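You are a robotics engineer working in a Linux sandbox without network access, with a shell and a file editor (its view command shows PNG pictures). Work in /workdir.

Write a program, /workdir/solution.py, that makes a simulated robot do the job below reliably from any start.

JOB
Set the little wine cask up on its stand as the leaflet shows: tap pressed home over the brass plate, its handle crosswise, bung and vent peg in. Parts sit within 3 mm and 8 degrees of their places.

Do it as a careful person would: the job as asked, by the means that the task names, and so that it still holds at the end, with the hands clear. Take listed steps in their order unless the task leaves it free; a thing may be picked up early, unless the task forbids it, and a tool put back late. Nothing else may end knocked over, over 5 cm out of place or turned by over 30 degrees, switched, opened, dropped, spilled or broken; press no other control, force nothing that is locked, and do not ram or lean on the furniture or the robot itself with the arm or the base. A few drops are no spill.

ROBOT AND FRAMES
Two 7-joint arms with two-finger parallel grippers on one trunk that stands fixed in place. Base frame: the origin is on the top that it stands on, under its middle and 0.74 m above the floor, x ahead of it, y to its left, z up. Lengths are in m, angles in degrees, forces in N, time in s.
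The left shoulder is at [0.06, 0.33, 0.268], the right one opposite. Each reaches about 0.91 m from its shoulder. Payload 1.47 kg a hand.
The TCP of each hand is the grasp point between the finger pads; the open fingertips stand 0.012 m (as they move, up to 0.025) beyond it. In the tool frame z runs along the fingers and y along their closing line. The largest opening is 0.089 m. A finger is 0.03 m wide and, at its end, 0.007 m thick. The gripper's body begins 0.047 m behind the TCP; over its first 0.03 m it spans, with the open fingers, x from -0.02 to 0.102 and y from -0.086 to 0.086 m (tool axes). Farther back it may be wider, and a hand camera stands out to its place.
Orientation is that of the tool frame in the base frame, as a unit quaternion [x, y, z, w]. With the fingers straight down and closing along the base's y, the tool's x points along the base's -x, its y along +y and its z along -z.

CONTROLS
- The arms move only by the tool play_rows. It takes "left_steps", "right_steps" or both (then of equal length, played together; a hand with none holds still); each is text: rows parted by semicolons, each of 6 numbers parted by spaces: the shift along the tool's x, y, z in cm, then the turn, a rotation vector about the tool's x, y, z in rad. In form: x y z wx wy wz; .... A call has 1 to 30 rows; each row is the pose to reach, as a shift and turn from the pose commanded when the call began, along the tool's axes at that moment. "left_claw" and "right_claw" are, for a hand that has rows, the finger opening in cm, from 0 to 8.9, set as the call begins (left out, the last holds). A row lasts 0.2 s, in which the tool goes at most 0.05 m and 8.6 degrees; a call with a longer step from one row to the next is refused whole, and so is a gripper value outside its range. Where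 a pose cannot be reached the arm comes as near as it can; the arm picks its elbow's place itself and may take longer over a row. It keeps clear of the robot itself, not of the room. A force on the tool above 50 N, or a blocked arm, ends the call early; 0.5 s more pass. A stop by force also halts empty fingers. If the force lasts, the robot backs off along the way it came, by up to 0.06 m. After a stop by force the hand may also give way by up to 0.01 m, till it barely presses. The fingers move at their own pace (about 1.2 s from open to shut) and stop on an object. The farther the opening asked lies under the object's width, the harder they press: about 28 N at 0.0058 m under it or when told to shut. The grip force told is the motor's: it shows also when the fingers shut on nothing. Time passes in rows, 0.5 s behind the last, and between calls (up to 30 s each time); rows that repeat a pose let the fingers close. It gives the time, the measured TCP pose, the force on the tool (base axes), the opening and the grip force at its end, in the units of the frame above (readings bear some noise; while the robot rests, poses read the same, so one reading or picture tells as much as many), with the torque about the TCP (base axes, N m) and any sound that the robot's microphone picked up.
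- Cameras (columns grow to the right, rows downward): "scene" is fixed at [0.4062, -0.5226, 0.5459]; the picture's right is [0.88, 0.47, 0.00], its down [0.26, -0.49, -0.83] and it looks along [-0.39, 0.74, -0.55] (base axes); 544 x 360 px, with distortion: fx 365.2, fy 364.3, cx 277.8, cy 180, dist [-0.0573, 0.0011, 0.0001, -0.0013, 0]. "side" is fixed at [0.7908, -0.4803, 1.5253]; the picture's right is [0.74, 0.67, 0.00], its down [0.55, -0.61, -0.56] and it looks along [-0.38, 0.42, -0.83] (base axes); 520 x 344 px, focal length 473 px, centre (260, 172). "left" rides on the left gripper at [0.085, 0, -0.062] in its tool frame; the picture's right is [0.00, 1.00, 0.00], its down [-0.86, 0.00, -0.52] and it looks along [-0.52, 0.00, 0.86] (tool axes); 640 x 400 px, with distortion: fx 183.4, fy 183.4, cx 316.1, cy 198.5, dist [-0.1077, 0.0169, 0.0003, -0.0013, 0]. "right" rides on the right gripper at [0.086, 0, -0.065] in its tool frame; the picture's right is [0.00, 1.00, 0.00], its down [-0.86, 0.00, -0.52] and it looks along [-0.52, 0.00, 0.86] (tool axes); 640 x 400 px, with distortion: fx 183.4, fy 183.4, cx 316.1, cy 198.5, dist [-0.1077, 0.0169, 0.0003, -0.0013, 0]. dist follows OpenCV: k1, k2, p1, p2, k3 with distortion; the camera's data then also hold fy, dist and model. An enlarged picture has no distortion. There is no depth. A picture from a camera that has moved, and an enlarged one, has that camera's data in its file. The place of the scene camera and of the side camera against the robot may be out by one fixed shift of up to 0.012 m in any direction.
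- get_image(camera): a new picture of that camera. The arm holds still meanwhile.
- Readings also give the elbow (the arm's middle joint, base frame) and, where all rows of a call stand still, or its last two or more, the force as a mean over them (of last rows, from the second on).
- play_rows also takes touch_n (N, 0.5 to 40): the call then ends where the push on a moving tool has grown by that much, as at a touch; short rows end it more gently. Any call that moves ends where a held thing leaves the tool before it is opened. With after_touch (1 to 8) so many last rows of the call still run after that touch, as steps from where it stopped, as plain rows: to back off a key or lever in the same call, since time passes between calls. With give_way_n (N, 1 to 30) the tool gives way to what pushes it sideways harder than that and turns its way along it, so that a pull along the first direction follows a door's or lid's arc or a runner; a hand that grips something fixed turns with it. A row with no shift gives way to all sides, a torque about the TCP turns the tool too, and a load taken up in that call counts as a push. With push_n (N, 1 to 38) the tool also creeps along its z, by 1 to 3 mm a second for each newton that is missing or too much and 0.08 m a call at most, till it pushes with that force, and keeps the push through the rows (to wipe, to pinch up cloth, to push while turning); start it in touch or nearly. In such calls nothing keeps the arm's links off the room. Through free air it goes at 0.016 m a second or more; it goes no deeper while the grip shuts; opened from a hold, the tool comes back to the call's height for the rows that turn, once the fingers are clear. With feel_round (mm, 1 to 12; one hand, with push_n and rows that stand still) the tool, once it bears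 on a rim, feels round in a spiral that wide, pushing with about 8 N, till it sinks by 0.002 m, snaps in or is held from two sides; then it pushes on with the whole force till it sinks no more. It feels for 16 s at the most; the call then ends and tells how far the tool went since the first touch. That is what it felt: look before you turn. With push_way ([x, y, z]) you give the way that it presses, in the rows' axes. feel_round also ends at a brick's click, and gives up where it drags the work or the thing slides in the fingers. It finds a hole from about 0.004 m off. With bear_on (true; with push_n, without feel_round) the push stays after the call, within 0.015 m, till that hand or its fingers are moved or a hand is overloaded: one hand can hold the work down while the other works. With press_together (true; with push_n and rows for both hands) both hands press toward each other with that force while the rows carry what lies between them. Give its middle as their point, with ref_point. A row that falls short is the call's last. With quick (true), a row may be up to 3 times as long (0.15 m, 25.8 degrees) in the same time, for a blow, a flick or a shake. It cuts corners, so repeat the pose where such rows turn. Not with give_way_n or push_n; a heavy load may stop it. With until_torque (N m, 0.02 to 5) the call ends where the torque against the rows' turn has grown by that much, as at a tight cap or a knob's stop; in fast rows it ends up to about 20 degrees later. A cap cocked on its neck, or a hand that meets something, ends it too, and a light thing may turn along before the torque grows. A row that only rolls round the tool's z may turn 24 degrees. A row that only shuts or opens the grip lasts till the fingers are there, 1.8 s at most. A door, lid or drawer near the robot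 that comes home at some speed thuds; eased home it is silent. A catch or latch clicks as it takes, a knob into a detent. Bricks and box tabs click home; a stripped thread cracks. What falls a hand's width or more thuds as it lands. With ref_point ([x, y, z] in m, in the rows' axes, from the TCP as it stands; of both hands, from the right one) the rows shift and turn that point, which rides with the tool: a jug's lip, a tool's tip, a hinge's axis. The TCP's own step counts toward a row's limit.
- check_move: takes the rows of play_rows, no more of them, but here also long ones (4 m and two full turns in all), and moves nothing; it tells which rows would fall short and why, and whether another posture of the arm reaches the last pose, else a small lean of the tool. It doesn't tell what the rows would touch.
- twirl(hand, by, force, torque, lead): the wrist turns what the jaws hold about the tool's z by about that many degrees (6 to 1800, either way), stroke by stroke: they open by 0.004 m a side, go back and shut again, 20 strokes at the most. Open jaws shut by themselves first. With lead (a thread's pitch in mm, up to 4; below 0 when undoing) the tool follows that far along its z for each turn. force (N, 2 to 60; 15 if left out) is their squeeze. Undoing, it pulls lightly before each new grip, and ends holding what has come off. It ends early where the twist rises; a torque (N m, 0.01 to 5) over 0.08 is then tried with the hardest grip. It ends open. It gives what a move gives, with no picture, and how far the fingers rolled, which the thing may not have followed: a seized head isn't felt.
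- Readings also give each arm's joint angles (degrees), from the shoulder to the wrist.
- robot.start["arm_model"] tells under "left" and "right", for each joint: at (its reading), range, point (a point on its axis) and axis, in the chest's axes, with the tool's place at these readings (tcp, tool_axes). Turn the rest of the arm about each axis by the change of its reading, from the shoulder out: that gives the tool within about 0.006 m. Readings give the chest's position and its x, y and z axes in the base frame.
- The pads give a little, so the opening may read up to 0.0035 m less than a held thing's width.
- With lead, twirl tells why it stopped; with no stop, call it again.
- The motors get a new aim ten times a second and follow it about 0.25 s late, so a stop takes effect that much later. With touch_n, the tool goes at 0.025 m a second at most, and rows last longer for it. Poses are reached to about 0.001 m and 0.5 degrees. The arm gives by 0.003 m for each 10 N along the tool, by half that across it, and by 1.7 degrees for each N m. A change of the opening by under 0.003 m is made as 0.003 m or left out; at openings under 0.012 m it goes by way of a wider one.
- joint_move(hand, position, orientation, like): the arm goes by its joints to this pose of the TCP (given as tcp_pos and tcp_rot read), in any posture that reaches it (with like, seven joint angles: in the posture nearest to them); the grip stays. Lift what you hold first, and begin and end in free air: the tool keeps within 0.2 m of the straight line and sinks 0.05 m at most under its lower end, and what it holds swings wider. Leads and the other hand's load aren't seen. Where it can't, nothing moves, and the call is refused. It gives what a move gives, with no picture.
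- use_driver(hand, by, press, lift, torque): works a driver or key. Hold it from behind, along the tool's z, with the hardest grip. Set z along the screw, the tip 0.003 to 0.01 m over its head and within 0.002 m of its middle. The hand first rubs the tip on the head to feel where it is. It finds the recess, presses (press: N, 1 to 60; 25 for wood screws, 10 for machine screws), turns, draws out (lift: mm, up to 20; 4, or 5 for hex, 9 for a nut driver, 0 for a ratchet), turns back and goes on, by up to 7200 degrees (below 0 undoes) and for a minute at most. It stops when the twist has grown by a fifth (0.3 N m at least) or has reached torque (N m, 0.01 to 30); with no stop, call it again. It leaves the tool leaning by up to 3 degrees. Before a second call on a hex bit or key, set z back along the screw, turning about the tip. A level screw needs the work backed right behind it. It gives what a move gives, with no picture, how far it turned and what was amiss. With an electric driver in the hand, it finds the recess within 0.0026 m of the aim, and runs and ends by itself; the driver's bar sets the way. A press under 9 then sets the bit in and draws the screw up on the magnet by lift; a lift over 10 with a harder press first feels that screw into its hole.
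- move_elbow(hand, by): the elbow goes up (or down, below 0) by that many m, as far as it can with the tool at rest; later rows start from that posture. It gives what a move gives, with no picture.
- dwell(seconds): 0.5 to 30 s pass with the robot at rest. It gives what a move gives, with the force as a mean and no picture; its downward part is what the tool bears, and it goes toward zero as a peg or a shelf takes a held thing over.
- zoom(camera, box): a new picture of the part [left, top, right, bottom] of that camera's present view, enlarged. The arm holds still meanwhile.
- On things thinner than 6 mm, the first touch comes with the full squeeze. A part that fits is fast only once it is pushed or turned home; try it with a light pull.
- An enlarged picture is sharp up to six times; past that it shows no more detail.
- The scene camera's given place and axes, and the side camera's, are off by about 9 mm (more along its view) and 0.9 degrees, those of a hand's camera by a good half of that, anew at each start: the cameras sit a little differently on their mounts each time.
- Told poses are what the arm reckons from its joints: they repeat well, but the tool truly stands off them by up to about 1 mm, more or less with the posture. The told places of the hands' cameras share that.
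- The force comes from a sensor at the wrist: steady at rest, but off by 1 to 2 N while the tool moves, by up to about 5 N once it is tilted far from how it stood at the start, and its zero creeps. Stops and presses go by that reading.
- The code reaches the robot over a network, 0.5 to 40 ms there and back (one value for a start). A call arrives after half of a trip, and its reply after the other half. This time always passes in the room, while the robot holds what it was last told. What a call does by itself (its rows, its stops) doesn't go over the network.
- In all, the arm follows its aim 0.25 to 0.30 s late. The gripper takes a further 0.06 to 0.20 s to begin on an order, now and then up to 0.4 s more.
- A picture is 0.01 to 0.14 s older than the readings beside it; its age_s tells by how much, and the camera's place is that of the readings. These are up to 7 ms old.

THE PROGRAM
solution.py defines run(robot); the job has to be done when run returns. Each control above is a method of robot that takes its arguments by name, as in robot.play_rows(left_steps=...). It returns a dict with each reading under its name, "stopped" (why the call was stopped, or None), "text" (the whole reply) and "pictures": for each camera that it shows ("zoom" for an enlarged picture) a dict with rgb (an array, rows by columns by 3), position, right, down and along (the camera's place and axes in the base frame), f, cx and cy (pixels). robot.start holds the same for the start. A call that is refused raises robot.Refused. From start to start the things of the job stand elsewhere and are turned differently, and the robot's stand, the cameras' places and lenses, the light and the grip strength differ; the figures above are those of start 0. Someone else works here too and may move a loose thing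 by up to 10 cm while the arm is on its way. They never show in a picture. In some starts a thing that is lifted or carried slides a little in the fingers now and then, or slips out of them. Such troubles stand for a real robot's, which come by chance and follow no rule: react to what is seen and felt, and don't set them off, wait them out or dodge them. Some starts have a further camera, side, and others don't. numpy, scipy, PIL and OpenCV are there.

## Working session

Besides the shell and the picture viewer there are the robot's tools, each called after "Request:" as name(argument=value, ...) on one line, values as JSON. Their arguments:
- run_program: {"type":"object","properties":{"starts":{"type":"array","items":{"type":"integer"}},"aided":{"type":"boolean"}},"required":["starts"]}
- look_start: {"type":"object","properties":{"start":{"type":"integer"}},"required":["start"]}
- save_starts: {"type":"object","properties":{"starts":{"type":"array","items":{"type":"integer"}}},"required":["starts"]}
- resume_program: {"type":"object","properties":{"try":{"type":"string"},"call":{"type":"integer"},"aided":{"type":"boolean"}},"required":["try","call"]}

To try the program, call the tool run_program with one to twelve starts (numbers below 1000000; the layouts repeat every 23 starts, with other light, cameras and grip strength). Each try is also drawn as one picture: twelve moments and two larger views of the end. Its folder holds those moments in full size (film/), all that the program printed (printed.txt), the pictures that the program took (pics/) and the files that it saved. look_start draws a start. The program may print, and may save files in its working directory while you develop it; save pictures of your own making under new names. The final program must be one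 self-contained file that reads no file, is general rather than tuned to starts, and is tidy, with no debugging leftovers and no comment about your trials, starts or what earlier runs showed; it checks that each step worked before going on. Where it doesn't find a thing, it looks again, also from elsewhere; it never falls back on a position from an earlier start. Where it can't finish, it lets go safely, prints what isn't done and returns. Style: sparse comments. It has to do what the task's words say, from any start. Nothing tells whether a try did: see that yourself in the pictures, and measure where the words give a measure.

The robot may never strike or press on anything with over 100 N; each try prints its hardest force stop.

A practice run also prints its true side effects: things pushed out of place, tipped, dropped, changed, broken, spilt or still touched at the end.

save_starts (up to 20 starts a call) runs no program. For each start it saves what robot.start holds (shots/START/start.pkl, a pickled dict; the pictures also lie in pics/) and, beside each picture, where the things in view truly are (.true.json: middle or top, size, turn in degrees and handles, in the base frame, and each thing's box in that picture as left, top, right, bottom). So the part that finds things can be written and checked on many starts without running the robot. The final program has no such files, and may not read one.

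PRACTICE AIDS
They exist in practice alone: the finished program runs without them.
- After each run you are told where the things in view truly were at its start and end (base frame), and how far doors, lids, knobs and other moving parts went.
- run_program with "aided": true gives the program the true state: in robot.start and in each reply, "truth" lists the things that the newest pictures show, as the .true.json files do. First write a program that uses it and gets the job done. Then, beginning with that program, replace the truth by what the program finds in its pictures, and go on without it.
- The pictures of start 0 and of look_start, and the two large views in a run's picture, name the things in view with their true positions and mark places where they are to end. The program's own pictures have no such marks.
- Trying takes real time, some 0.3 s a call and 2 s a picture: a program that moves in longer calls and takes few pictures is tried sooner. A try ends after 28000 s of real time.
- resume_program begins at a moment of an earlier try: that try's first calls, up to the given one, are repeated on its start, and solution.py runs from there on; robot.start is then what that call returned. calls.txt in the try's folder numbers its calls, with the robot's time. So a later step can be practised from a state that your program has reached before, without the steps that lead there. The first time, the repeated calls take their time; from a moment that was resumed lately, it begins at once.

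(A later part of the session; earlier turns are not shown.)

```bash
cd /workdir && cat dev/p3_vision.py dev/p4_arm.py
```

```text
BINS = 8


def edge_maps(image):
    """For each edge direction, a map from 0 to 1 of how clearly a sharp edge runs through each pixel."""
    gx = cv2.Sobel(image, cv2.CV_32F, 1, 0, ksize=1)
    gy = cv2.Sobel(image, cv2.CV_32F, 0, 1, ksize=1)
    maps = []
    for a in np.arange(BINS) * np.pi / BINS:
        c, s = np.cos(a), np.sin(a)
        along, beside = np.zeros((2, 9, 9), np.float32)
        for t in range(-3, 4):
            along[round(4 + t * c), round(4 - t * s)] += 1 / 7
        for t in (-4, 4):
            beside[round(4 + t * s), round(4 + t * c)] = 0.4
        g = cv2.filter2D(cv2.addWeighted(gx, c, gy, s, 0), -1, along)
        g = np.sqrt(cv2.transform(g * g, np.ones((1, 3), np.float32)))
        maps.append(np.maximum(0, g - cv2.filter2D(g, -1, beside)))
    maps = np.array(maps)
    maps *= maps >= 0.75 * maps.max(0)
    return maps / (maps + 5.0)


def edge_bin(normals):
    return np.round(np.arctan2(normals[:, 1], normals[:, 0]) * BINS / np.pi).astype(int) % BINS


class View:
    """A picture with its camera; mount is the correction of the camera's told pose."""

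    def __init__(self, picture, mount, tool=None, opening=0.0):
        self.image = cv2.GaussianBlur(np.asarray(picture["rgb"], np.float32), (0, 0), 0.8)
        self.size = np.array(self.image.shape[1::-1])
        self.focal = np.array([picture["f"], picture.get("fy", picture["f"])])
        self.centre = np.array([picture["cx"], picture["cy"]]) - 0.5
        self.dist = np.array(picture.get("dist", np.zeros(5)), float)
        self.told = frame(picture["position"], [picture[k] for k in ("right", "down", "along")])
        self.mount, self.tool, self.opening = mount, tool, opening
        self.hand = [] if tool is None else [(make_gripper(opening), tool)]
        self._maps = None

    @property
    def pose(self):
        return self.told @ self.mount

    @property
    def maps(self):
        if self._maps is None:
            self._maps = edge_maps(self.image)
        return self._maps

    def pixels(self, C):
        """Pixels of points given in the camera's frame; far off the picture where it can't see them."""
        xy = C[..., :2] / np.maximum(C[..., 2:], 1e-3)
        x, y = xy[..., 0], xy[..., 1]
        r = np.minimum(x * x + y * y, 7.0)
        k1, k2, p1, p2 = self.dist[:4]
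        bent = xy * (1 + k1 * r + k2 * r * r)[..., None]
        bent += np.stack([2 * p1 * x * y + p2 * (r + 2 * x * x), p1 * (r + 2 * y * y) + 2 * p2 * x * y], -1)
        return np.where(C[..., 2:] > 0.01, np.clip(bent * self.focal + self.centre, -9999, 9999), -9999)

    def project(self, points):
        return self.pixels(apply(inv(self.pose), points))

    def inside(self, uv):
        return ((uv > 5) & (uv < self.size - 6)).all(-1)

    def sample(self, uv):
        uv = uv.astype(np.float32)
        return cv2.remap(self.image, uv[..., 0], uv[..., 1], cv2.INTER_LINEAR, borderMode=cv2.BORDER_REPLICATE)

    def sees(self, points, others=()):
        ok = self.inside(self.project(points))
        for shape, T in list(others) + self.hand:
            back = inv(T)
            ok[ok] = ~shape.hides(apply(back, self.pose[:3, 3]), apply(back, points[ok]), 0.3 * MM)
        return ok

    def trace(self, shape, T, others=()):
        """The visible edge points of a part: pixels, edge normals, and pixel motion for twists of the part."""
        eye = apply(inv(T), self.pose[:3, 3])
        P, D = shape.edges(eye)
        ok = self.sees(apply(T, P), others)
        ok[ok] = ~shape.hides(eye, P[ok], -0.15 * MM)
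        ok &= norm(np.cross(unit(P - eye), D), axis=1) > 0.2
        M = inv(self.pose) @ T
        P, D, R = P[ok], D[ok], M[:3, :3]
        C = apply(M, P)
        uv = self.pixels(C)
        rate = np.stack([(self.pixels(C + 1e-6 * e) - uv) / 1e-6 for e in (X, Y, Z)], -1)
        tangent = unit(np.einsum("nij,nj->ni", rate, D @ R.T))
        return uv, tangent[:, ::-1] * (-1, 1), np.concatenate([rate @ R, np.cross(P[:, None], rate @ R)], 2)

    def nearest_edges(self, uv, normals, reach):
        """Offset along each normal to the likeliest edge within about reach pixels, and its strength from 0 to 1."""
        steps = np.arange(-reach - 5, reach + 5.1, 0.5)
        lines = uv[:, None] + steps[:, None] * normals[:, None]
        tangents = (normals[:, ::-1] * (-1, 1))[:, None]
        profile = np.mean([self.sample(lines + t * tangents) for t in (-3, -1.5, 0, 1.5, 3)], 0)
        slope = norm(profile[:, 4:] - profile[:, :-4], axis=2)
        sharp = np.maximum(0, slope[:, 7:-7] - 0.8 * np.minimum(slope[:, :-14], slope[:, 14:]))
        slope, steps = slope[:, 6:-6], steps[9:-9]
        peak = (slope[:, 1:-1] >= slope[:, :-2]) & (slope[:, 1:-1] >= slope[:, 2:])
        strength = peak * sharp / (sharp + 5.0)
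        i, k = np.arange(len(uv)), (strength * np.exp(-0.5 * (steps / reach) ** 2)).argmax(1)
        a, b, c = slope[i, k], slope[i, k + 1], slope[i, k + 2]
        return steps[k] + 0.25 * np.clip((a - c) / np.minimum(a - 2 * b + c, -1e-6), -1, 1), strength[i, k]


def scan(views, shape, T, sigma, others):
    """The best match on a grid over the pose's three least certain freedoms."""
    traces = [(view, *view.trace(shape, T, others)) for view in views]
    traces = [t for t in traces if len(t[1])]
    if not traces:
        return T
    motion = np.sqrt(np.mean(np.concatenate([t[3] for t in traces]) ** 2, (0, 1)) * 2) * sigma
    free = [k for k in np.argsort(-motion)[:3] if motion[k] > 0.8]
    if not free:
        return T
    step = max(1.5, (np.prod(5 * motion[free]) / 12000) ** (1 / len(free)))
    axes = [np.arange(-n, n + 1) * step / m for m in motion[free] for n in [int(2.5 * m / step + 0.5)]]
    grid = np.stack(np.meshgrid(*axes), -1).reshape(-1, len(free))
    score, count = np.zeros(len(grid)), 0
    for view, uv, normals, rate in traces:
        some = slice(None, None, 1 + len(uv) // 350)
        width = 2 * int(step / 2 + 0.3) + 1
        maps = np.array([cv2.blur(cv2.dilate(m, np.ones((width, width))), (3, 3)) for m in view.maps])
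        moved = uv[some] + np.tensordot(grid * sigma[free], rate[some][:, :, free], (1, 2))
        at = np.clip(moved + 0.5, 0, view.size - 1).astype(np.int32)
        score += maps[edge_bin(normals[some]), at[..., 1], at[..., 0]].sum(1)
        count += at.shape[1]
    v = np.zeros(6)
    v[free] = grid[np.argmax(score / count - 0.004 * (grid ** 2).sum(1))] * sigma[free]
    return T @ twist(v)


def refine(views, shape, T, prior, sigma, others, reaches=(5, 4, 3, 2, 2)):
    """Robust least squares on the offsets of the edges."""
    for reach in reaches:
        rows = [np.zeros((0, 8))]
        for view in views:
            uv, normals, rate = view.trace(shape, T, others)
            if len(uv):
                rows.append(np.column_stack([*view.nearest_edges(uv, normals, reach),
                                             np.einsum("ni,nij->nj", normals, rate) * sigma]))
        rows = np.vstack(rows)
        offset, strength, J = rows[:, 0], rows[:, 1], rows[:, 2:]
        sofar = np.divide(untwist(inv(prior) @ T), sigma, out=np.zeros(6), where=sigma > 0)
        v = np.zeros(6)
        for width in (1.0, 0.6, 0.4, 0.4):
            w = 0.5 * strength ** 2 / (1 + ((offset - J @ v) / (width * reach)) ** 2) ** 2
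            v = np.linalg.solve(J.T @ (J * w[:, None]) + np.eye(6), J.T @ (w * offset) - sofar)
        T = T @ twist(v * sigma)
    return T


def match(views, shape, T, others=()):
    """From 0 to 1: how well the part's visible edges lie on edges in the pictures, also those that run crosswise."""
    hits, weights = [np.zeros(0)], [np.zeros((0, 2))]
    for view in views:
        uv, normals, rate = view.trace(shape, T, others)
        if len(uv):
            offset, strength = view.nearest_edges(uv, normals, 2)
            hits.append(np.minimum(1, strength / 0.6) * np.exp(-0.5 * (offset / 1.2) ** 2))
            weights.append(unit(np.einsum("ni,nij->nj", normals, rate[:, :, :3]))[:, :2] ** 2)
    hits, weights = np.concatenate(hits), np.concatenate(weights)
    overall = hits.sum() / max(len(hits), 30)
    return (overall + min((hits @ weights + 2 * overall) / (weights.sum(0) + 2))) / 2


def fit(views, shape, T, sigma, others=()):
    """Pose of a part near T, and its match."""
    found = refine(views, shape, scan(views, shape, T, sigma, others), T, sigma, others)
    return found, match(views, shape, found, others)


def candidates(view, shape, rest, centre, radius, period, count=4):
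    """Likely poses of a part that stands on the bench as rest tells, from plan views at its edges' heights."""
    cell = 1.25 * MM
    P, D = shape.edges(apply(inv(rest), Z))
    ok = ~shape.hides(apply(inv(rest), Z), P, -0.15 * MM)
    P, D = apply(rest, P[ok]), D[ok] @ rest[:3, :3].T
    ok = abs(D[:, 2]) < 0.6
    some = slice(None, None, 1 + ok.sum() // 160)
    P, D = P[ok][some], D[ok][some]
    heights, level = np.unique(np.round((P[:, 2] - P[:, 2].max()) / 0.006) * 0.006 + P[:, 2].max(), return_inverse=True)
    margin, half = int(norm(P[:, :2], axis=1).max() / cell) + 2, int(radius / cell)
    ticks = np.arange(-half - margin, half + margin + 1) * cell
    xy = np.stack(np.meshgrid(centre[0] + ticks, centre[1] + ticks), -1)
    maps = []
    for z in heights:
        uv = view.project(np.dstack([xy, np.full(xy.shape[:2], z)]))
        found = edge_maps(view.sample(uv)) * view.inside(uv)
        near = np.array([cv2.blur(cv2.dilate(m, np.ones((3, 3))), (3, 3)) for m in found])
        maps.append(near - 0.7 * np.array([cv2.blur(m, (15, 15)) for m in near]))
    best = np.full((half + 1, half + 1), -9.0)
    yaws = np.zeros_like(best)
    for yaw in np.arange(0, period, min(15, 250 / margin)):
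        R = turn(Z, yaw)[:2, :2]
        score = np.zeros_like(best, np.float32)
        cells = np.round(P[:, :2] @ R.T / cell).astype(int) + margin
        for (i, j), k, b in zip(cells, level, edge_bin((D[:, :2] @ R.T)[:, ::-1] * (-1, 1))):
            score += maps[k][b, j:j + 2 * half + 1:2, i:i + 2 * half + 1:2]
        yaws[score > best] = yaw
        best = np.maximum(best, score)
    poses = []
    for _ in range(count):
        j, i = np.unravel_index(best.argmax(), best.shape)
        poses.append(flat(centre[0] + (2 * i - half) * cell, centre[1] + (2 * j - half) * cell, 0, yaws[j, i]) @ rest)
        best[max(0, j - 4):j + 5, max(0, i - 4):i + 5] = -9
    return poses


def camera_mount(sightings, shape):
    """Mount correction that reconciles (view, fitted pose) pairs of one part on the bench; the part's pose, the misfit."""
    marks = shape.points[::8]
    seen = [apply(inv(view.pose) @ T, marks) for view, T in sightings]
    first = sightings[0][1]

    def part(v):
        return flat(first[0, 3] + v[6], first[1, 3] + v[7], 0, bearing(first) + np.degrees(v[8]))

    def misfit(v):
        rows = []
        for (view, _), C in zip(sightings, seen):
            D = apply(inv(view.told @ twist(v[:6])) @ part(v), marks)
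            rows.append((unit(D) - unit(C)) * norm(C, axis=1, keepdims=True) / MM)
        return np.r_[np.concatenate(rows).ravel(), v[:6] / spread(5, 5, 10, 0.5, 0.5, 0.5)]
    best = least_squares(misfit, np.zeros(9), x_scale=0.01)
    return twist(best.x[:6]), part(best.x), np.sqrt(3 * np.mean(best.fun[:-6] ** 2)) * MM


POSTURES = {"right": (40, 0, 40, 130, 0, 58, 40), "left": (45, -25, -60, 155, 160, -38, -80)}
POSTURE_WEIGHTS = np.array([0.3, 0.3, 0.5, 0.1, 1, 0.1, 0]) * 0.02


class Arm:
    """One arm with its gripper and hand camera."""

    def __init__(self, robot, side, readings):
        self.robot, self.side, self.readings = robot, side, readings
        model, chest = readings["arm_model"][side], np.array(readings["chest position"])
        self.zero, self.limits = np.array(model["at"]), np.array(model["range"]).T
        self.joints = list(zip(chest + model["point"], unit(np.array(model["axis"]))))
        self.home = frame(chest + model["tcp"], model["tool_axes"])
        self.mount, self.calibrated = np.eye(4), False
        self.lens = View(readings["pictures"][side], self.mount)
        self.rig = inv(self.pose) @ self.lens.told
        self.aim, self.load, self.heard = self.pose, None, ""

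    def read(self, name):
        return np.array(self.readings[f"{self.side}_{name}"], float)

    @property
    def pose(self):
        return frame(self.read("tcp_pos"), Rotation.from_quat(self.read("tcp_rot")).as_matrix().T)

    @property
    def opening(self):
        return float(self.read("opening"))

    @property
    def force(self):
        return self.read("ft_force")

    def call(self, control, **args):
        try:
            reply = getattr(self.robot, control)(**args)
        except self.robot.Refused as refusal:
            raise Trouble(f"the {self.side} arm refused: {refusal}") from None
        self.readings.update(reply)
        self.heard += str(reply.get("heard") or "")
        if self.load and self.opening < self.load.width - 0.005:
            part, self.aim = self.unload(), self.pose
            raise Trouble(f"the {part.shape.name} left the fingers")
        return reply

    def unload(self, onto=None):
        part, self.load = self.load, None
        part.put(part.pose, onto)
        return part

    def forward(self, angles):
        T = np.eye(4)
        for (point, axis), angle in zip(self.joints, angles - self.zero):
            T = T @ shift(*point) @ turn(axis, angle) @ shift(*-point)
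        return T @ self.home

    def posture(self, T):
        """Joint angles for a tool pose, close to this arm's working posture."""
        usual = np.array(POSTURES[self.side], float)

        def misfit(q, margin):
            v = untwist(inv(T) @ self.forward(q))
            room = np.minimum(q - self.limits[0], self.limits[1] - q)
            return np.r_[3000 * v[:3], 1000 * v[3:], POSTURE_WEIGHTS * (q - usual), 0.2 * np.maximum(0, margin - room)]
        q = usual.copy()
        q[6] += bearing(inv(self.forward(usual)) @ T)
        for margin in (np.r_[[6] * 6, -720], 6):
            q = least_squares(misfit, q, args=(margin,), x_scale=30, max_nfev=60).x
            q[6] = wrap(q[6])
        return q

    def reaches(self, T):
        q = self.posture(T)
        return max(apart(T, self.forward(q))) < 0.01 and min(np.minimum(q - self.limits[0], self.limits[1] - q)) > 2

    def travel(self, T, splits=2):
        """Through free air by the joints, in legs that stay near the straight line."""
        goal, half = self.posture(T), (self.pose[:3, 3] + T[:3, 3]) / 2
        midway = self.forward((self.read("joint angles") + goal) / 2)
        off = midway[:3, 3] - half
        if splits and (norm(off) > 0.04 or off[2] < -0.01) and abs(goal[4] - self.read("joint angles")[4]) < 90:
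            self.travel(shift(*-off) @ midway, splits - 1)
            return self.travel(T, splits - 1)
        self.call("joint_move", hand=self.side, position=T[:3, 3].tolist(), like=goal.tolist(),
                  orientation=Rotation.from_matrix(T[:3, :3]).as_quat().tolist())
        self.aim = T

    def rows(self, poses):
        rows = [untwist(inv(self.aim) @ T) * (100, 100, 100, 1, 1, 1) for T in poses]
        return {f"{self.side}_steps": ";".join(" ".join(f"{v:.5f}" for v in row) for row in rows)}

    def play(self, poses, opening=None, **options):
        """Runs through tool poses, one a row; tells whether the call was stopped."""
        options.update(self.rows(poses))
        if opening is not None:
            options[f"{self.side}_claw"] = 100 * opening
        stopped = bool(self.call("play_rows", **options)["stopped"])
        distance, angle = apart(poses[-1], self.pose)
        astray = (distance > 1.3 * MM or angle > 0.8) and norm(self.force) < 3
        self.aim = self.pose if stopped or astray or "push_n" in options else poses[-1]
        return stopped

    def move(self, T, step=0.02, **options):
        """In a straight line, about step a row."""
        v = untwist(inv(self.aim) @ T)
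        n = int(np.clip(np.ceil(max(norm(v[:3]) / step, np.degrees(norm(v[3:])) / 6)), 1, 30))
        return self.play([self.aim @ twist(v * k / n) for k in range(1, n + 1)], **options)

    def nudge(self, by):
        """A short step, then a rest for a steady force reading."""
        self.play([shift(*by) @ self.aim] * 3)

    def rise(self, height, step=0.02):
        self.move(raised(self.aim, height), step)

    def grip(self, opening):
        if abs(opening - self.opening) > 0.002 or opening == 0:
            self.play([self.aim] * 2, opening)

    def look(self):
        return View(self.call("get_image", camera=self.side)["pictures"][self.side], self.mount, self.pose, self.opening)

    def close_up(self, points, margin=0.006):
        """An enlarged picture of these points."""
        C = apply(inv(self.pose @ self.rig @ self.mount), points)
        size, uv = self.lens.size, np.clip(self.lens.pixels(C[C[:, 2] > 0.02]), 0, self.lens.size)
        if not len(uv):
            return self.look()
        scale = self.lens.focal[0] / max(np.median(C[:, 2]), 0.05)
        half = (uv.max(0) - uv.min(0)) / 2 + margin * scale
        half = size * np.clip(max(*half / size, 0.1 * MM * scale), 1 / 12, 0.5)
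        middle = np.clip((uv.max(0) + uv.min(0)) / 2, half, size - half)
        box = np.clip(np.r_[middle - half, middle + half], 0, np.r_[size, size]).tolist()
        return View(self.call("zoom", camera=self.side, box=box)["pictures"]["zoom"], self.mount, self.pose, self.opening)
```

```bash
cd /workdir && cat dev/p5_job.py
```

```text
ON_BENCH = spread(2, 2, 0.4, 0.2, 0.2, 2)
SEATED = spread(1.5, 1.5, 1.5, 1.5, 1.5, 1.5)
PARK = {"left": hanging((0.3, 0.6, 0.25), 90), "right": hanging((0.33, -0.15, 0.25), 0)}
LEFT_COLUMN = np.array([0.06, 0.33])
GOOD_MATCH, SURE_MATCH = 0.6, 0.8


class Part:
    """A thing whose pose is kept relative to what carries it, and how it stands and is gripped before it is fitted."""

    def __init__(self, shape, period=180, rest=np.eye(4), grasp=None, width=0.0, spare=0.012, hover=0.07, yaw=90):
        self.shape, self.period, self.rest, self.yaw = shape, period, rest, yaw
        self.grasp, self.width, self.spare, self.hover = grasp, width, spare, hover
        self.carrier = self.local = self.taken_from = None

    @property
    def pose(self):
        return self.local if self.carrier is None else self.carrier.pose @ self.local

    def put(self, pose, carrier=None):
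        self.carrier, self.local = carrier, pose if carrier is None else inv(carrier.pose) @ pose

    @property
    def corners(self):
        return apply(self.pose, self.shape.corners)


class Job:
    def __init__(self, robot):
        readings = dict(robot.start)
        self.left, self.right = Arm(robot, "left", readings), Arm(robot, "right", readings)
        self.base, self.rack, self.tray = Part(BASE, 360), Part(RACK, yaw=-90), Part(TRAY)
        self.saddles = [Part(SADDLE, grasp=hanging((0, 0, 0.042), 0, -12), width=0.012, spare=0.02, yaw=-90)
                        for _ in SLOTS]
        self.rail = Part(RAIL, grasp=hanging((0, 0, 0.029), 0, 8), width=0.012, spare=0.014, hover=0.1)
        self.cask = Part(CASK, rest=shift(0, 0, 0.058), grasp=hanging((0, 0, 0.077), -90), width=0.054, spare=0.024,
                         hover=0.06)
        self.tap = Part(TAP, 360, shift(0, 0, 0.0305) @ turn(Y, 2),
                        hanging((0, 0, -0.008), -10, 14) @ shift(0.005, 0, -0.025), 0.018, 0.011, 0.05)
        self.handle, self.bung, self.peg = (
            Part(shape, period, shift(0, 0, 0.018), hanging((0, 0, 0.0025 + fingertip(width)), 0), width)
            for shape, period, width in ((HANDLE, 180, 0.03), (BUNG, 1, 0.026), (PEG, 1, 0.013)))
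        self.parts = [self.base, self.rack, self.tray, *self.saddles, self.rail, self.cask,
                      self.tap, self.handle, self.bung, self.peg]
        front, rear = self.saddles
        self.places = {front: (self.base, flat(SLOTS[1] * MM, 0, 0.005, -90)),
                       rear: (self.base, flat(SLOTS[0] * MM, 0, 0.005, -90)),
                       self.rail: (self.base, shift(-0.025, 0, 0.027)),
                       self.cask: (self.base, shift(-0.025, 0, 0.104)),
                       self.tap: (self.cask, shift(0.096, 0, -0.02)),
                       self.handle: (self.tap, shift(0, 0, 0.012)),
                       self.bung: (self.cask, shift(0, 0, 0.052)),
                       self.peg: (self.bung, shift(0, 0, 0.012))}

    def place(self, part):
        host, local = self.places[part]
        return host.pose @ local

    def offset(self, part):
        """How far a part is from its place, in the place's axes."""
        return (inv(self.place(part)) @ part.pose)[:3, 3]

    def in_place(self, part):
        distance, angle = apart(self.place(part), facing(part.pose, bearing(self.place(part)), part.period))
        return part.carrier is self.places[part][0] and distance < 2.3 * MM and angle < 5

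    def others(self, part):
        return [(p.shape, p.pose) for p in self.parts if p is not part and p.local is not None]

    def measure(self, arm, part, sigma, shape=None):
        """Refits a part in a close-up; the match, or 0 where it doesn't show as expected."""
        shape = shape or part.shape
        view = arm.close_up(apply(part.pose, shape.corners), 0.004 + 2 * max(sigma[:3]))
        for scale in (1, 2.5):
            T, quality = fit([view], shape, part.pose, sigma * scale, self.others(part))
            if quality >= GOOD_MATCH:
                part.put(T, part.carrier)
                return quality
        return 0

    def spot(self, view, part, centre, radius, sigma=ON_BENCH):
        """Poses at which a picture seems to show a part, the likeliest first."""
        found = [fit([view], part.shape, T, sigma, self.others(part))
                 for T in candidates(view, part.shape, part.rest, centre, radius, max(part.period, 15))]
        twins = [T for shape, T in self.others(part) if shape is part.shape]
        return [facing(T, part.yaw, part.period) for T, quality in sorted(found, key=lambda f: -f[1])
                if quality > 0.45 and all(apart(T, twin)[0] > 0.02 for twin in twins)]

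    def go(self, arm, T):
        """Up, over the things in the way, and down to T."""
        way = np.linspace(arm.pose[:2, 3], T[:2, 3], 30)
        below = max(0.025, arm.pose[2, 3] - arm.load.corners[:, 2].min()) if arm.load else 0.025
        height = below + 0.03
        for part in self.parts:
            if part.local is not None and not any(p is arm.load for p in (part, part.carrier)):
                P = part.corners
                gap = norm(P[:, None, :2] - way, axis=2).min(1)
                height = max(height, *(P[:, 2] + np.where(gap < 0.1, below + 0.02, np.where(gap < 0.15, -0.02, -1))))
        if arm.pose[2, 3] < height - 0.003:
            arm.rise(height - arm.pose[2, 3])
        arm.travel(raised(T, max(0, height - T[2, 3])))
        if height > T[2, 3]:
            arm.move(T)

    @staticmethod
    def attempt(action, *args):
        try:
            action(*args)
        except Trouble:
            return False
        return True

    def park(self, arm):
        if apart(arm.pose, PARK[arm.side])[0] > 0.01:
            self.go(arm, PARK[arm.side])

    def sightings(self, arm, part, centre, radius):
        """Likely poses of a part, from one viewpoint after another."""
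        side = 1 if arm is self.left else -1
        for dx, dy, yaw in ((0, 0, 0), (0, 0.04, 60), (0.04, -0.05, -50), (0.03, 0.08, 10)):
            spot = np.clip(centre[0] + dx - 0.03, 0.2 if centre[1] > 0.2 else 0.14, 0.33), centre[1] + side * dy, 0.23
            if self.attempt(self.go, arm, hanging(spot, yaw if arm is self.right else 60 + yaw / 2)):
                yield from self.spot(arm.look(), part, centre, radius)[:2]

    def locate(self, arm, part, viewpoint, region=None):
        """Measures a part from viewpoint, a pose in the part's frame; looks round where it isn't as last seen."""
        known = [] if part.local is None else [part.pose]
        centre, radius = (part.pose[:2, 3], 0.14) if known else region
        last, best = part.local, (0, None)
        sigma = ON_BENCH if part.carrier is None else SEATED
        for k, guess in enumerate(chain(known, self.sightings(arm, part, centre, radius))):
            part.put(guess, part.carrier)
            quality = self.attempt(self.go, arm, guess @ viewpoint) and self.measure(arm, part, sigma)
            if quality > best[0]:
                best = quality, part.local
            part.local = last
            if quality >= SURE_MATCH or (best[0] and k):
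                break
        if not best[0]:
            raise Trouble(f"the {part.shape.name} was not found")
        part.local = best[1]
        if apart(arm.pose, part.pose @ viewpoint)[0] > 0.015:
            self.go(arm, part.pose @ viewpoint)
            if not self.measure(arm, part, sigma):
                raise Trouble(f"the {part.shape.name} is no longer where it was")

    def calibrate(self, arm, yaws):
        """Finds how the hand camera really sits, from views of the base all round."""
        base, sightings = self.base, []
        for yaw, z in zip(yaws, (0.12, 0.19, 0.12, 0.16)):
            self.go(arm, hanging((*base.pose[:2, 3], z), yaw) @ shift(-0.055, 0, 0))
            view = arm.close_up(apply(base.pose, BASE.points), 0.015)
            T, quality = fit([view], BASE, base.pose, spread(8, 8, 8, 0.5, 0.5, 1))
            if quality >= GOOD_MATCH:
                sightings.append((view, T))
        if len(sightings) >= 3:
            mount, T, misfit = camera_mount(sightings, BASE)
            if misfit < 0.7 * MM:
                arm.mount[:], arm.calibrated = mount, True
                return base.put(T)
        base.local = None
        raise Trouble(f"the {arm.side} camera's views of the base disagree")

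    def survey(self):
        self.left.travel(PARK["left"])
        for arm, yaws in ((self.right, (-60, 20, 100, 180)), (self.left, (150, 90, 20, -45))):
            if self.base.local is None:
                self.right.travel(hanging((0.16, 0, 0.22), 0) @ shift(*np.random.uniform(-0.02, 0.02, 2)))
                found = self.spot(self.right.look(), self.base, (0.2, 0.08), 0.25, spread(3, 3, 8, 0.5, 0.5, 2))
                if not found:
                    raise Trouble("the base was not found")
                self.base.put(found[0])
            if not arm.calibrated:
                self.park(self.left if arm is self.right else self.right)
                self.calibrate(arm, yaws)
        self.park(self.left)
        arm = self.right
        self.go(arm, hanging((0.16, 0, 0.22), 0))
        view = arm.look()
        for part, centre, radius in ((self.rack, (0.18, -0.05), 0.25), (self.rail, (0.2, -0.05), 0.25)):
            found = self.spot(view, part, centre, radius) or list(islice(self.sightings(arm, part, centre, radius), 1))
            if not found:
                raise Trouble(f"the {part.shape.name} was not found")
            part.put(found[0])
            if part is self.rack:
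                for saddle, side in zip(self.saddles, (1, -1)):
                    saddle.put(part.pose @ shift(0, side * 0.035, 0))

    def take(self, arm, part):
        """Finds a part and grips it."""
        arm.grip(part.width + part.spare)
        self.locate(arm, part, raised(part.grasp, part.hover), ((0.08, 0.13), 0.16))
        goal = part.pose @ part.grasp
        arm.move(raised(goal, part.hover / 2))
        arm.move(goal, 0.005, touch_n=5)
        if apart(arm.pose, goal)[0] > 0.005:
            raise Trouble(f"the fingers did not get round the {part.shape.name}")
        arm.grip(0)
        if not -0.004 < arm.opening - part.width < 0.002:
            arm.grip(part.width + part.spare)
            raise Trouble(f"the {part.shape.name} is not square between the fingers")
        slip = untwist(inv(goal) @ arm.pose) * (1, 0, 1, 0, 1, 0)
        part.taken_from = part.pose
        part.put(arm.pose @ inv(part.grasp @ twist(slip)), arm)
        arm.load = part

    def fetch(self, arm, part, above):
        """Brings a part to a spot near its place, given in the place's axes."""
        if arm.load is not part:
            self.take(arm, part)
            arm.rise(0.025, 0.003)
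        self.go(arm, self.place(part) @ shift(*above) @ inv(part.local))
        self.check_hold(arm)

    def check_hold(self, arm):
        """Refits the held part, which can only slide and turn along the pads."""
        closing = abs(arm.load.local[1, :3]) > 0.7
        sigma = spread(*np.where(closing, 0.3, 2.2), *np.where(closing, 2, 0.4))
        if arm.load is self.tap:
            sigma[5] = np.radians(2)
        if not self.measure(arm, arm.load, sigma):
            raise Trouble(f"the {arm.load.shape.name} has shifted in the fingers")

    def let_go(self, arm, rise):
        part = arm.unload(self.places[arm.load][0])
        arm.grip(part.width + part.spare)
        arm.rise(rise)

    def check_base(self, arm):
        """Refits the base from where the hand is, or finds it anew; tells whether it lay as expected."""
        if self.measure(arm, self.base, ON_BENCH):
            return True
        self.locate(arm, self.base, hanging((-0.025, 0, 0.26), -90))
        return False

    def lower(self, arm, part, depth):
        """Sets the held part down into its place, which it enters at depth above it."""
        def goal(height):
            return raised(self.place(part) @ inv(part.local), height)
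        arm.move(goal(depth + 0.003))
        arm.move(goal(-0.003), 0.0015, touch_n=3)
        self.check_hold(arm)
        for _ in range(2):
            if self.offset(part)[2] > 0.004:
                down = (inv(arm.aim)[:3, :3] @ -Z).tolist()
                arm.play([arm.aim] * 5, push_n=10, feel_round=2, push_way=down)
                self.check_hold(arm)
        if self.offset(part)[2] > 0.004:
            arm.move(goal(depth + 0.02), 0.005)
            raise Trouble(f"the {part.shape.name} did not go in")
        self.press(arm, goal(0)[2, 3], 7, 12)
        self.relieve(arm)

    def press(self, arm, level, light, firm):
        """Pushes down till the tool is at that level under the light force, or bears the firm one."""
        for _ in range(40):
            force, left = arm.force[2], arm.pose[2, 3] - level
            if force >= firm or (force >= light and left < 0.7 * MM) or left < -0.004:
                break
            arm.nudge(-Z * min(2 * MM, max(MM, (firm - force) / 3 * MM)))

    def relieve(self, arm):
        if arm.force[2] > 3:
            arm.nudge(Z * (arm.force[2] - 2) / 3 * MM)

    def set_on_base(self, part):
        """Fits a saddle, the rail or the cask."""
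        arm = self.right
        depth = {SADDLE: 0.015, RAIL: 0.03, CASK: 0.004}[part.shape]
        while True:
            self.fetch(arm, part, (0, 0, depth + 0.035))
            if self.check_base(arm):
                break
        self.lower(arm, part, depth)
        self.let_go(arm, part.hover)
        if not (self.measure(arm, self.base, ON_BENCH) and self.measure(arm, part, SEATED) and self.in_place(part)):
            raise Trouble(f"the {part.shape.name} does not sit right")

    def make_room(self):
        """Slides the stand out by its rail where the left hand could not work between the tap and its own column."""
        def room(T):
            tcp = apply(T, (0.11, 0, 0))[:2]
            camera = tcp + 0.11 * (T @ turn(Z, -10))[:2, 0]
            return min(norm(tcp - LEFT_COLUMN) - 0.131, norm(camera - LEFT_COLUMN) - 0.08)
        arm, base = self.right, self.base
        if room(base.pose) > 0.008:
            return
        self.take(arm, self.rail)
        by = next((d for d in np.arange(0.01, 0.12, 0.002) if room(shift(d) @ base.pose) > 0.014), 0.12)
        arm.move(shift(by) @ arm.aim, 0.003, touch_n=15)
        base.put(self.rail.pose @ inv(self.places[self.rail][1]))
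        self.measure(arm, base, ON_BENCH)
        arm.move(self.place(self.rail) @ inv(self.rail.local), 0.002)
        self.let_go(arm, self.rail.hover)
        if not (self.measure(arm, base, ON_BENCH) and room(base.pose) > 0.008):
            raise Trouble("the stand did not slide far enough")
        for part in *self.saddles, self.rail:
            self.measure(arm, part, SEATED)

    def find_tray(self):
        self.locate(self.left, self.tray, hanging((0, -0.02, 0.16), -30), ((0.2, 0.45), 0.2))
        for part, x in ((self.tap, -0.08), (self.handle, -0.025), (self.bung, 0.03), (self.peg, 0.08)):
            part.put(self.tray.pose @ shift(x, 0, 0) @ part.rest)

    def brace(self):
        """Sets the right fingers just behind the cask's rear rim."""
        arm, cask = self.right, self.cask
        if norm(self.left.pose[:2, 3] - cask.pose[:2, 3]) < 0.25:
            self.park(self.left)
        self.locate(arm, cask, raised(cask.grasp, cask.hover))
        brace = cask.pose @ hanging((-0.0707, 0, -0.02), 180, 10) @ shift(0.015, 0, -fingertip(0.065))
        back = shift(*-0.02 * cask.pose[:3, 0]) @ brace
        arm.grip(0.065)
        self.go(arm, raised(back, 0.1))
        arm.move(back, 0.01, touch_n=5)
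        arm.move(brace, 0.005)

    def unbrace(self):
        arm = self.right
        arm.move(shift(*-0.012 * self.cask.pose[:3, 0]) @ arm.aim, 0.004)
        arm.rise(0.1)

    def squeeze(self, step, anchor):
        """Moves the hands toward each other along the cask, keeping the right one at anchor; tells the force."""
        left, right, axis = self.left, self.right, self.cask.pose[:3, 0]
        drift = np.clip((right.pose - anchor)[:3, 3] @ axis, -MM, MM)
        goals = shift(*-(step + drift) * axis) @ left.aim, shift(*(step - drift) * axis) @ right.aim
        stopped = left.call("play_rows", **left.rows([goals[0]] * 2), **right.rows([goals[1]] * 2))["stopped"]
        left.aim, right.aim = (left.pose, right.pose) if stopped else goals
        return left.force @ axis

    def see_head(self):
        arm, cask = self.left, self.cask
        self.go(arm, cask.pose @ hanging((0.125, 0, 0.05), -10, 10))
        if not self.measure(arm, cask, spread(1.5, 1.5, 1, 1, 0.2, 0.2), HEAD):
            raise Trouble("the tap hole was not seen")

    def insert_tap(self):
        arm, tap = self.left, self.tap
        if arm.load is not tap:
            arm.grip(tap.width + tap.spare)
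            self.see_head()
        self.fetch(arm, tap, (0.028, 0, 0.001))
        for dy, dz in ((0, 0), (0, 0), (0, 1), (0, -1), (1, 0), (-1, 0)):
            def goal(gap):
                return self.place(tap) @ shift(gap, 1.3 * dy * MM, 1.3 * dz * MM) @ inv(tap.local)
            arm.move(goal(0.016), 0.005)
            arm.move(goal(-0.002), 0.001, touch_n=4)
            if self.offset(tap)[0] < 0.006:
                arm.unload(self.cask)
                return arm.grip(0.026)
            arm.move(goal(0.018), 0.003)
            self.check_hold(arm)
        raise Trouble("the tap did not enter its hole")

    def drive_tap(self):
        """Presses the tap home with the edge of the shut left fingers, against the right hand."""
        arm, tap, axis = self.left, self.tap, self.cask.pose[:3, 0]
        push = tap.pose @ hanging((0.009, 0, -0.002), -10, 10) @ shift(0.015, 0, -fingertip(0))
        arm.move(shift(*0.005 * axis) @ push, 0.005)
        arm.grip(0)
        arm.move(shift(*-0.005 * axis) @ push, 0.001, touch_n=3)
        anchor, force = self.right.pose, 0
        for _ in range(24):
            if "snap" in arm.heard or force > 45 or (arm.pose - push)[:3, 3] @ axis < -0.012:
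                break
            force = self.squeeze(min(1.5, max(0.7, (46 - force) / 5)) * MM, anchor)
        for _ in range(10):
            if force < 3:
                break
            force = self.squeeze(-min(4, max(1, force / 2.5)) * MM, anchor)
        arm.move(shift(*0.005 * axis) @ arm.aim, 0.004)
        arm.rise(0.05)

    def set_tap(self):
        arm, tap = self.left, self.tap
        arm.heard = ""
        self.brace()
        try:
            if tap.carrier is not self.cask:
                self.insert_tap()
            self.drive_tap()
        finally:
            self.unbrace()
        if "snap" not in arm.heard:
            raise Trouble("the tap did not snap home")
        tap.put(self.place(tap), self.cask)
        arm.grip(0.03)
        self.measure(arm, self.cask, spread(1.5, 1.5, 1, 0.2, 0.2, 0.2), HEAD)
        if not (self.measure(arm, tap, spread(1, 0.4, 0.4, 2, 1, 1)) and self.in_place(tap)):
            raise Trouble("the tap does not sit right")

    def centre_cask(self):
        """Sets the cask down anew if it has slid on its saddles."""
        arm, cask = self.right, self.cask
        for _ in range(3):
            self.park(self.left)
            self.locate(arm, cask, raised(cask.grasp, cask.hover))
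            T = cask.pose
            self.measure(arm, self.base, ON_BENCH)
            cask.put(T, self.base)
            if norm(self.offset(cask)) < 1.5 * MM and self.in_place(cask):
                break
            self.take(arm, cask)
            arm.rise(0.006, 0.002)
            self.check_hold(arm)
            self.lower(arm, cask, 0.002)
            self.let_go(arm, cask.hover)
        self.park(arm)

    def see_host(self, part):
        """Measures the part that is to take this one, with the left hand's camera."""
        arm, host = self.left, self.places[part][0]
        T = self.place(part)
        self.go(arm, flat(*T[:3, 3], bearing(self.cask.pose)) @ hanging((-0.01, 0, 0.08), 0))
        if host is not self.cask:
            self.measure(arm, self.cask, SEATED * 0.7, HEAD if host is self.tap else CASK)
        if not self.measure(arm, host, SEATED if host is self.cask else spread(0.7, 0.7, 0.3, 1, 0.5, 0.5)):
            raise Trouble(f"the {host.shape.name} was not seen")

    def feed(self, part, depth, stop, limit):
        """Lowers a small part in steps till it is stop above its place or meets that force; tells the height left."""
        arm = self.left
        arm.move(self.place(part) @ shift(0, 0, depth + 0.002) @ inv(part.local), 0.005)
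        arm.nudge(0 * Z)
        free = arm.force[2]
        for height in np.r_[np.arange(depth, stop + MM, -0.002), stop]:
            arm.play([self.place(part) @ shift(0, 0, height) @ inv(part.local)] * 3)
            if arm.force[2] - free > limit:
                arm.nudge(Z * (arm.force[2] - free) / 3 * MM + Z * 0.5 * MM)
                break
        self.check_hold(arm)
        return self.offset(part)[2]

    def bring(self, part, depth, stop, limit, entered):
        arm = self.left
        for attempt in range(4):
            if arm.load is not part or attempt == 2:
                self.see_host(part)
            self.fetch(arm, part, (0, 0, depth + 0.006))
            if self.feed(part, depth, stop, limit) < entered:
                return
            arm.move(self.place(part) @ shift(0, 0, depth + 0.006) @ inv(part.local), 0.003)
        raise Trouble(f"the {part.shape.name} did not enter its hole")

    def check_fitted(self, part):
        arm = self.left
        part.put(self.place(part), self.places[part][0])
        self.go(arm, flat(*part.pose[:3, 3], bearing(self.cask.pose)) @ hanging((0.01, 0, 0.08), 0))
        if not (self.measure(arm, part, spread(0.5, 0.5, 2, 0.5, 0.5, 6 * (part is self.handle))) and self.in_place(part)):
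            raise Trouble(f"the {part.shape.name} does not sit right")

    def set_handle(self):
        """The handle sits loosely, and a push on the tap would tip the cask: it is let go just above its seat."""
        arm, handle = self.left, self.handle
        self.bring(handle, 0.016, 0.001, 1.2, 0.005)
        self.let_go(arm, 0.05)
        self.check_fitted(handle)

    def set_plug(self, part):
        """Starts the bung or the vent peg in its hole and presses it down with the shut fingers."""
        arm = self.left
        depth, top = -part.shape.corners[:, 2].min(), part.shape.corners[:, 2].max()
        self.bring(part, depth, 0.002, 4, depth - 0.0025)
        arm.unload(self.places[part][0])
        arm.grip(part.width + 0.008)
        above = hanging((0, 0, top + fingertip(0)), 0)
        arm.move(raised(part.pose @ above, 0.005))
        arm.grip(0)
        arm.move(raised(self.place(part) @ above, -0.002), 0.0015, touch_n=3)
        self.press(arm, (self.place(part) @ above)[2, 3], 25 if part is self.bung else 12, 44)
        arm.move(raised(arm.pose, 0.004), 0.004)
        arm.rise(0.03)
        arm.grip(0.03)
        self.check_fitted(part)

    def steps(self):
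        return [("looking round", self.survey),
                *((f"{which} saddle in its slot", partial(self.set_on_base, saddle))
                  for which, saddle in zip(("front", "rear"), self.saddles)),
                ("rail in the saddles", partial(self.set_on_base, self.rail)),
                ("room at the tap's end", self.make_room),
                ("cask on the saddles", partial(self.set_on_base, self.cask)),
                ("finding the fittings", self.find_tray),
                ("tap pressed home", self.set_tap),
                ("cask in the middle", self.centre_cask),
                ("handle in the tap", self.set_handle),
                ("bung in", partial(self.set_plug, self.bung)),
                ("vent peg in", partial(self.set_plug, self.peg))]


def run(robot):
    job = Job(robot)
    steps = job.steps()
    for k, (name, step) in enumerate(steps):
        for _ in range(3):
            try:
                step()
                break
            except Trouble as trouble:
                print(f"{name}: {trouble}")
        else:
            print("Not done:", "; ".join(name for name, _ in steps[k:]))
            break
    for arm in job.left, job.right:
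        job.park(arm)
```

```bash
cd /workdir && cat dev/dbg.py dev/res.py sl.sh build.sh dev/lib.py mont.py; ls runs/020_start3 | head -100; cat runs/020_start3/printed.txt | tail -30
```

```text
# ---------------- development hooks (not part of the final program) ----------------
import pickle, base64, time as _time
np.set_printoptions(precision=2, suppress=True, linewidth=200)
_n = [0]
def fmt(T): return '(%.1f %.1f %.1f | yaw %.2f tilt %.2f)' % (*(T[:3, 3] * 1000), bearing(T), tilt(T))
def tw(T):
    v = untwist(T); return '[%.2f %.2f %.2f | %.2f %.2f %.2f]' % (*(v[:3] * 1000), *np.degrees(v[3:]))
def log(*a):
    with open('log.txt', 'a') as f: print(*a, file=f)
_call = Arm.call
def _logged(self, control, **args):
    try:
        r = _call(self, control, **args)
    except Exception as e:
        if 'left the fingers' in str(e): _n[0] += 1
        log('   EXC #%d' % _n[0], self.side, control, fmt(self.pose), str(e)[:300], '|', str(self.readings.get('stopped'))[:100], self.heard); raise
    _n[0] += 1
    if control in ('zoom', 'get_image'): return r
    o = {k: v for k, v in args.items() if not k.endswith('steps') and k not in ('hand', 'like', 'orientation', 'position')}
    log('   #%d t=%.1f' % (_n[0], r['time']), self.side[0], control[:5], o, fmt(self.pose), 'F', self.read('ft_force'), 'M', self.read('wrist_torque'),
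        'op %.1f/%.0fN' % (self.opening * 1000, self.read('grip_force')), r.get('stopped') or '',
        self.read('joint angles').round(0) if control == 'joint_move' else '')
    if r.get('heard'): log('      HEARD', r['heard'])
    for k in ('short', 'felt', 'slid'):
        if k in r['text']:
            i = r['text'].index(k); log('      text:', r['text'][max(0, i - 100):i + 160].replace('\n', ' / ')); break
    return r
Arm.call = _logged
_view = View.__init__
def _keep(self, picture, *a, **k):
    _view(self, picture, *a, **k); self.picture = picture; self.n = _n[0]
View.__init__ = _keep
_fit = fit
_k = [0]
def fit(views, shape, T, sigma, others=()):
    found, m = _fit(views, shape, T, sigma, others)
    _k[0] += 1
    log('  fit%03d' % _k[0], shape.name, 'views', [v.n for v in views], fmt(found), 'm %.2f' % m, 'moved', tw(inv(T) @ found))
    for j, v in enumerate(views[-2:]):
        im = np.ascontiguousarray(np.asarray(v.picture['rgb'])[:, :, ::-1]).copy()
        uv, n = v.trace(shape, found, others)[:2]
        if len(uv):
            o, st = v.nearest_edges(uv, n, 2)
            for u, a, b in zip(uv, o, st):
                cv2.circle(im, tuple(int(round(c * 16)) for c in u), 16, (0, 255, 0) if abs(a) < 1.2 and b > .3 else (255, 0, 255), -1, cv2.LINE_AA, 4)
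        cv2.putText(im, '%d %s %.2f' % (_k[0], shape.name, m), (5, 392), 0, .6, (0, 255, 255), 2)
        cv2.imwrite('fit%03d_%d.jpg' % (_k[0], j), im, [1, 88])
    with open('fits.pkl', 'ab') as f:
        pickle.dump((_k[0], [(v.n, v.mount.copy(), v.tool, v.opening) for v in views], shape.name, T, sigma, [(s.name, P) for s, P in others], found, m), f)
    return found, m

def _wrap(name):
    f = getattr(Job, name)
    def g(self, *a, **k):
        label = ' '.join(x.shape.name for x in a if isinstance(x, Part))
        log('>>', name, label, '#%d' % _n[0])
        try:
            return f(self, *a, **k)
        except Trouble as e:
            log('!!', name, e); raise
        finally:
            if name in _STEPS:
                log('== after', name, label, '#%d' % _n[0], *['%s %s' % (p.shape.name, tw(inv(self.place(p)) @ p.pose)) for p in self.places if p.carrier is self.places[p][0] and (not label or p in a)])
                _save(self)
    setattr(Job, name, g)
def _save(job):
    ix = lambda c: None if c is None else c.side if isinstance(c, Arm) else job.parts.index(c)
    pickle.dump((job.left.mount, job.right.mount, [(ix(p.carrier), p.local) for p in job.parts]), open('state%d.pkl' % _n[0], 'wb'))
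_STEPS = ('survey', 'set_on_base', 'make_room', 'find_tray', 'set_tap', 'centre_cask', 'set_handle', 'set_plug')
for _name in _STEPS + ('take', 'lower', 'brace', 'insert_tap', 'drive_tap', 'feed', 'calibrate', 'locate'):
    if hasattr(Job, _name): _wrap(_name)
_cm = camera_mount
def camera_mount(*a):
    r = _cm(*a); log('  mount', tw(r[0]), fmt(r[1]), 'misfit %.2f' % (r[2] * 1000)); return r


def resume(robot, start, statefile):
    st = pickle.load(open(f'/workdir/shots/{start}/start.pkl', 'rb'))
    now = dict(robot.start)
    class R: pass
    r = R(); r.start = st
    job = Job(r)
    for a in (job.left, job.right):
        a.robot = robot; a.readings.update({k: v for k, v in now.items() if k != 'pictures'}); a.aim = a.pose
    mL, mR, poses = pickle.load(open(statefile, 'rb'))
    job.left.mount[:], job.right.mount[:] = mL, mR
    for p, T in zip(job.parts, poses): p.pose = T
    return job


#!/bin/bash
# short log
sed -E "s/(right|left)_claw/claw/; s/'push_way': \[[^]]*\]//; s/stopped in row ([0-9]+) \([a-z]+ hand\): the force on the tool changed.*/TOUCH \1/; s/([0-9]\.[0-9]{2})[0-9]{6,}/\1/g; s/play_ \{\}/play/; s/ +/ /g" "$@" | cut -c1-230
#!/bin/bash
# usage: build.sh final | dev [extra files]
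cd /workdir/dev
if [ "$1" = final ]; then cat p[1-9]_*.py > ../solution.py
elif [ "$1" = dev ]; then shift; cat p[1-9]_*.py dbg.py "$@" > ../solution.py
fi
python3 -m py_compile ../solution.py && wc -l ../solution.py
import sys,json,glob,os,time
sys.path.insert(0,'/workdir')
from mont import mont
for _f in ('p1_geo','p2_shapes','p3_vision','p4_arm'): exec(compile(open(f'/workdir/dev/{_f}.py').read(),_f,'exec'))
np.set_printoptions(precision=4,suppress=True,linewidth=150)
def load(f):
    d=json.load(open(f[:-4]+'.json')); d['rgb']=cv2.imread(f)[:,:,::-1].copy(); return d
CAM={'left':(0.085,-0.062),'right':(0.086,-0.065)}
def vw(f,mount,opening=None,hand='right'):
    v=View(load(f),mount); v.rgb=load(f)['rgb']
    if opening is not None:
        C=shift(CAM[hand][0],0,CAM[hand][1]); C[:3,:3]=np.array([[0,1,0],[-.857,0,-.515],[-.515,0,.857]]).T
        v.tool=v.told@inv(C); v.hand=[(make_gripper(opening),v.tool)]
    return v
def draw(v,items,others=(),sc=1):
    im=cv2.resize(v.rgb,None,fx=sc,fy=sc,interpolation=cv2.INTER_CUBIC)
    for s,T in items:
        uv,n=v.trace(s,T,others)[:2]
        if not len(uv): continue
        o,st=v.nearest_edges(uv,n,2)
        for u,a,b in zip(uv,o,st):
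            cv2.circle(im,tuple(int(round(((c+0.5)*sc-0.5)*16)) for c in u),16,(0,255,0) if abs(a)<1.2 and b>.3 else (255,0,255),-1,cv2.LINE_AA,4)
    return im
def fmt(T): return '(%.1f %.1f %.1f | yaw %.2f tilt %.2f)'%(*(T[:3,3]*1000),bearing(T),tilt(T))
def fitdims(make,g0,views,T,sigma,others=(),gs=1.0,reaches=(8,6,4,3,2,2,2)):
    g=np.array(g0,float); g0=g.copy(); T0=T
    for reach in reaches:
        s=make(g); rows=[]
        alts=[make(g+np.eye(len(g))[k]*1e-3) for k in range(len(g))]
        for v in views:
            eye=apply(inv(T),v.pose[:3,3]); P,D=s.edges(eye)
            uv,n,part=v.trace(s,T,others)
            if not len(uv): continue
            alluv=v.project(apply(T,P)); idx=[np.argmin(norm(alluv-u,axis=1)) for u in uv]
            Jg=[]
            for a in alts:
                Q=a.edges(eye)[0]
                Jg.append(((v.project(apply(T,Q[idx]))-uv)*n).sum(1)/1e-3*gs if len(Q)==len(P) else np.zeros(len(uv)))
            rows.append(np.column_stack([*v.nearest_edges(uv,n,reach),np.einsum('ni,nij->nj',n,part)*sigma,np.array(Jg).T]))
        rows=np.vstack(rows); o,st,J=rows[:,0],rows[:,1],rows[:,2:]; x=np.zeros(J.shape[1])
        so=np.r_[np.divide(untwist(inv(T0)@T),sigma,out=np.zeros(6),where=sigma>0),(g-g0)/gs]
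        for wd in (1,.6,.4,.4):
            w=st**2/(1+((o-J@x)/(wd*reach))**2)**2
            x=np.linalg.solve(J.T@(J*w[:,None])+np.eye(len(x)),J.T@(w*o)-so)
        T=T@twist(x[:6]*sigma); g=g+x[6:]*gs
    return g,T
import sys,numpy as np
from PIL import Image
def mont(ims,cols,scale=1.0,out='m.png'):
    ims=[Image.open(i).convert('RGB') if isinstance(i,str) else (Image.fromarray(i) if isinstance(i,np.ndarray) else i) for i in ims]
    ims=[i.resize((int(i.width*scale),int(i.height*scale)),Image.LANCZOS) for i in ims]
    w=max(i.width for i in ims);h=max(i.height for i in ims)
    M=Image.new('RGB',(w*cols,h*((len(ims)+cols-1)//cols)))
    for k,i in enumerate(ims): M.paste(i,(k%cols*w,k//cols*h))
    M.save(out)
if __name__=='__main__':
    mont(sys.argv[4:],int(sys.argv[2]),float(sys.argv[3]),sys.argv[1])
calls.txt
film
film.png
fit001_0.jpg
fit002_0.jpg
fit003_0.jpg
fit004_0.jpg
fit005_0.jpg
fit006_0.jpg
fit007_0.jpg
fit008_0.jpg
fit009_0.jpg
fit010_0.jpg
fit011_0.jpg
fit012_0.jpg
fit013_0.jpg
fit014_0.jpg
fit015_0.jpg
fit016_0.jpg
fit017_0.jpg
fit018_0.jpg
fit019_0.jpg
fit020_0.jpg
fit021_0.jpg
fit022_0.jpg
fit023_0.jpg
fit024_0.jpg
fit025_0.jpg
fit026_0.jpg
fit027_0.jpg
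fit028_0.jpg
fit029_0.jpg
fit030_0.jpg
fit031_0.jpg
fit032_0.jpg
fit033_0.jpg
fit034_0.jpg
fit035_0.jpg
fit036_0.jpg
fit037_0.jpg
fit038_0.jpg
fit039_0.jpg
fit040_0.jpg
fit041_0.jpg
fit042_0.jpg
fit043_0.jpg
fit044_0.jpg
fit045_0.jpg
fit046_0.jpg
fit047_0.jpg
fit048_0.jpg
fit049_0.jpg
fit050_0.jpg
fit051_0.jpg
fit052_0.jpg
fit053_0.jpg
fit054_0.jpg
fit055_0.jpg
fit056_0.jpg
fit057_0.jpg
fit058_0.jpg
fit059_0.jpg
fit060_0.jpg
fit061_0.jpg
fit062_0.jpg
fit063_0.jpg
fit064_0.jpg
fit065_0.jpg
fit066_0.jpg
fit067_0.jpg
fit068_0.jpg
fit069_0.jpg
fit070_0.jpg
fit071_0.jpg
fit072_0.jpg
fit073_0.jpg
fit074_0.jpg
fit075_0.jpg
fit076_0.jpg
fit077_0.jpg
fit078_0.jpg
fit079_0.jpg
fit080_0.jpg
fits.pkl
log.txt
pics
printed.txt
solution.py
state121.pkl
state125.pkl
state175.pkl
state216.pkl
state256.pkl
state28.pkl
state50.pkl
state72.pkl
state96.pkl
tap pressed home: the tap did not enter its hole
tap pressed home: the tap did not enter its hole
tap pressed home: the tap did not enter its hole
Not done: tap pressed home; cask in the middle; handle in the tap; bung in; vent peg in
```

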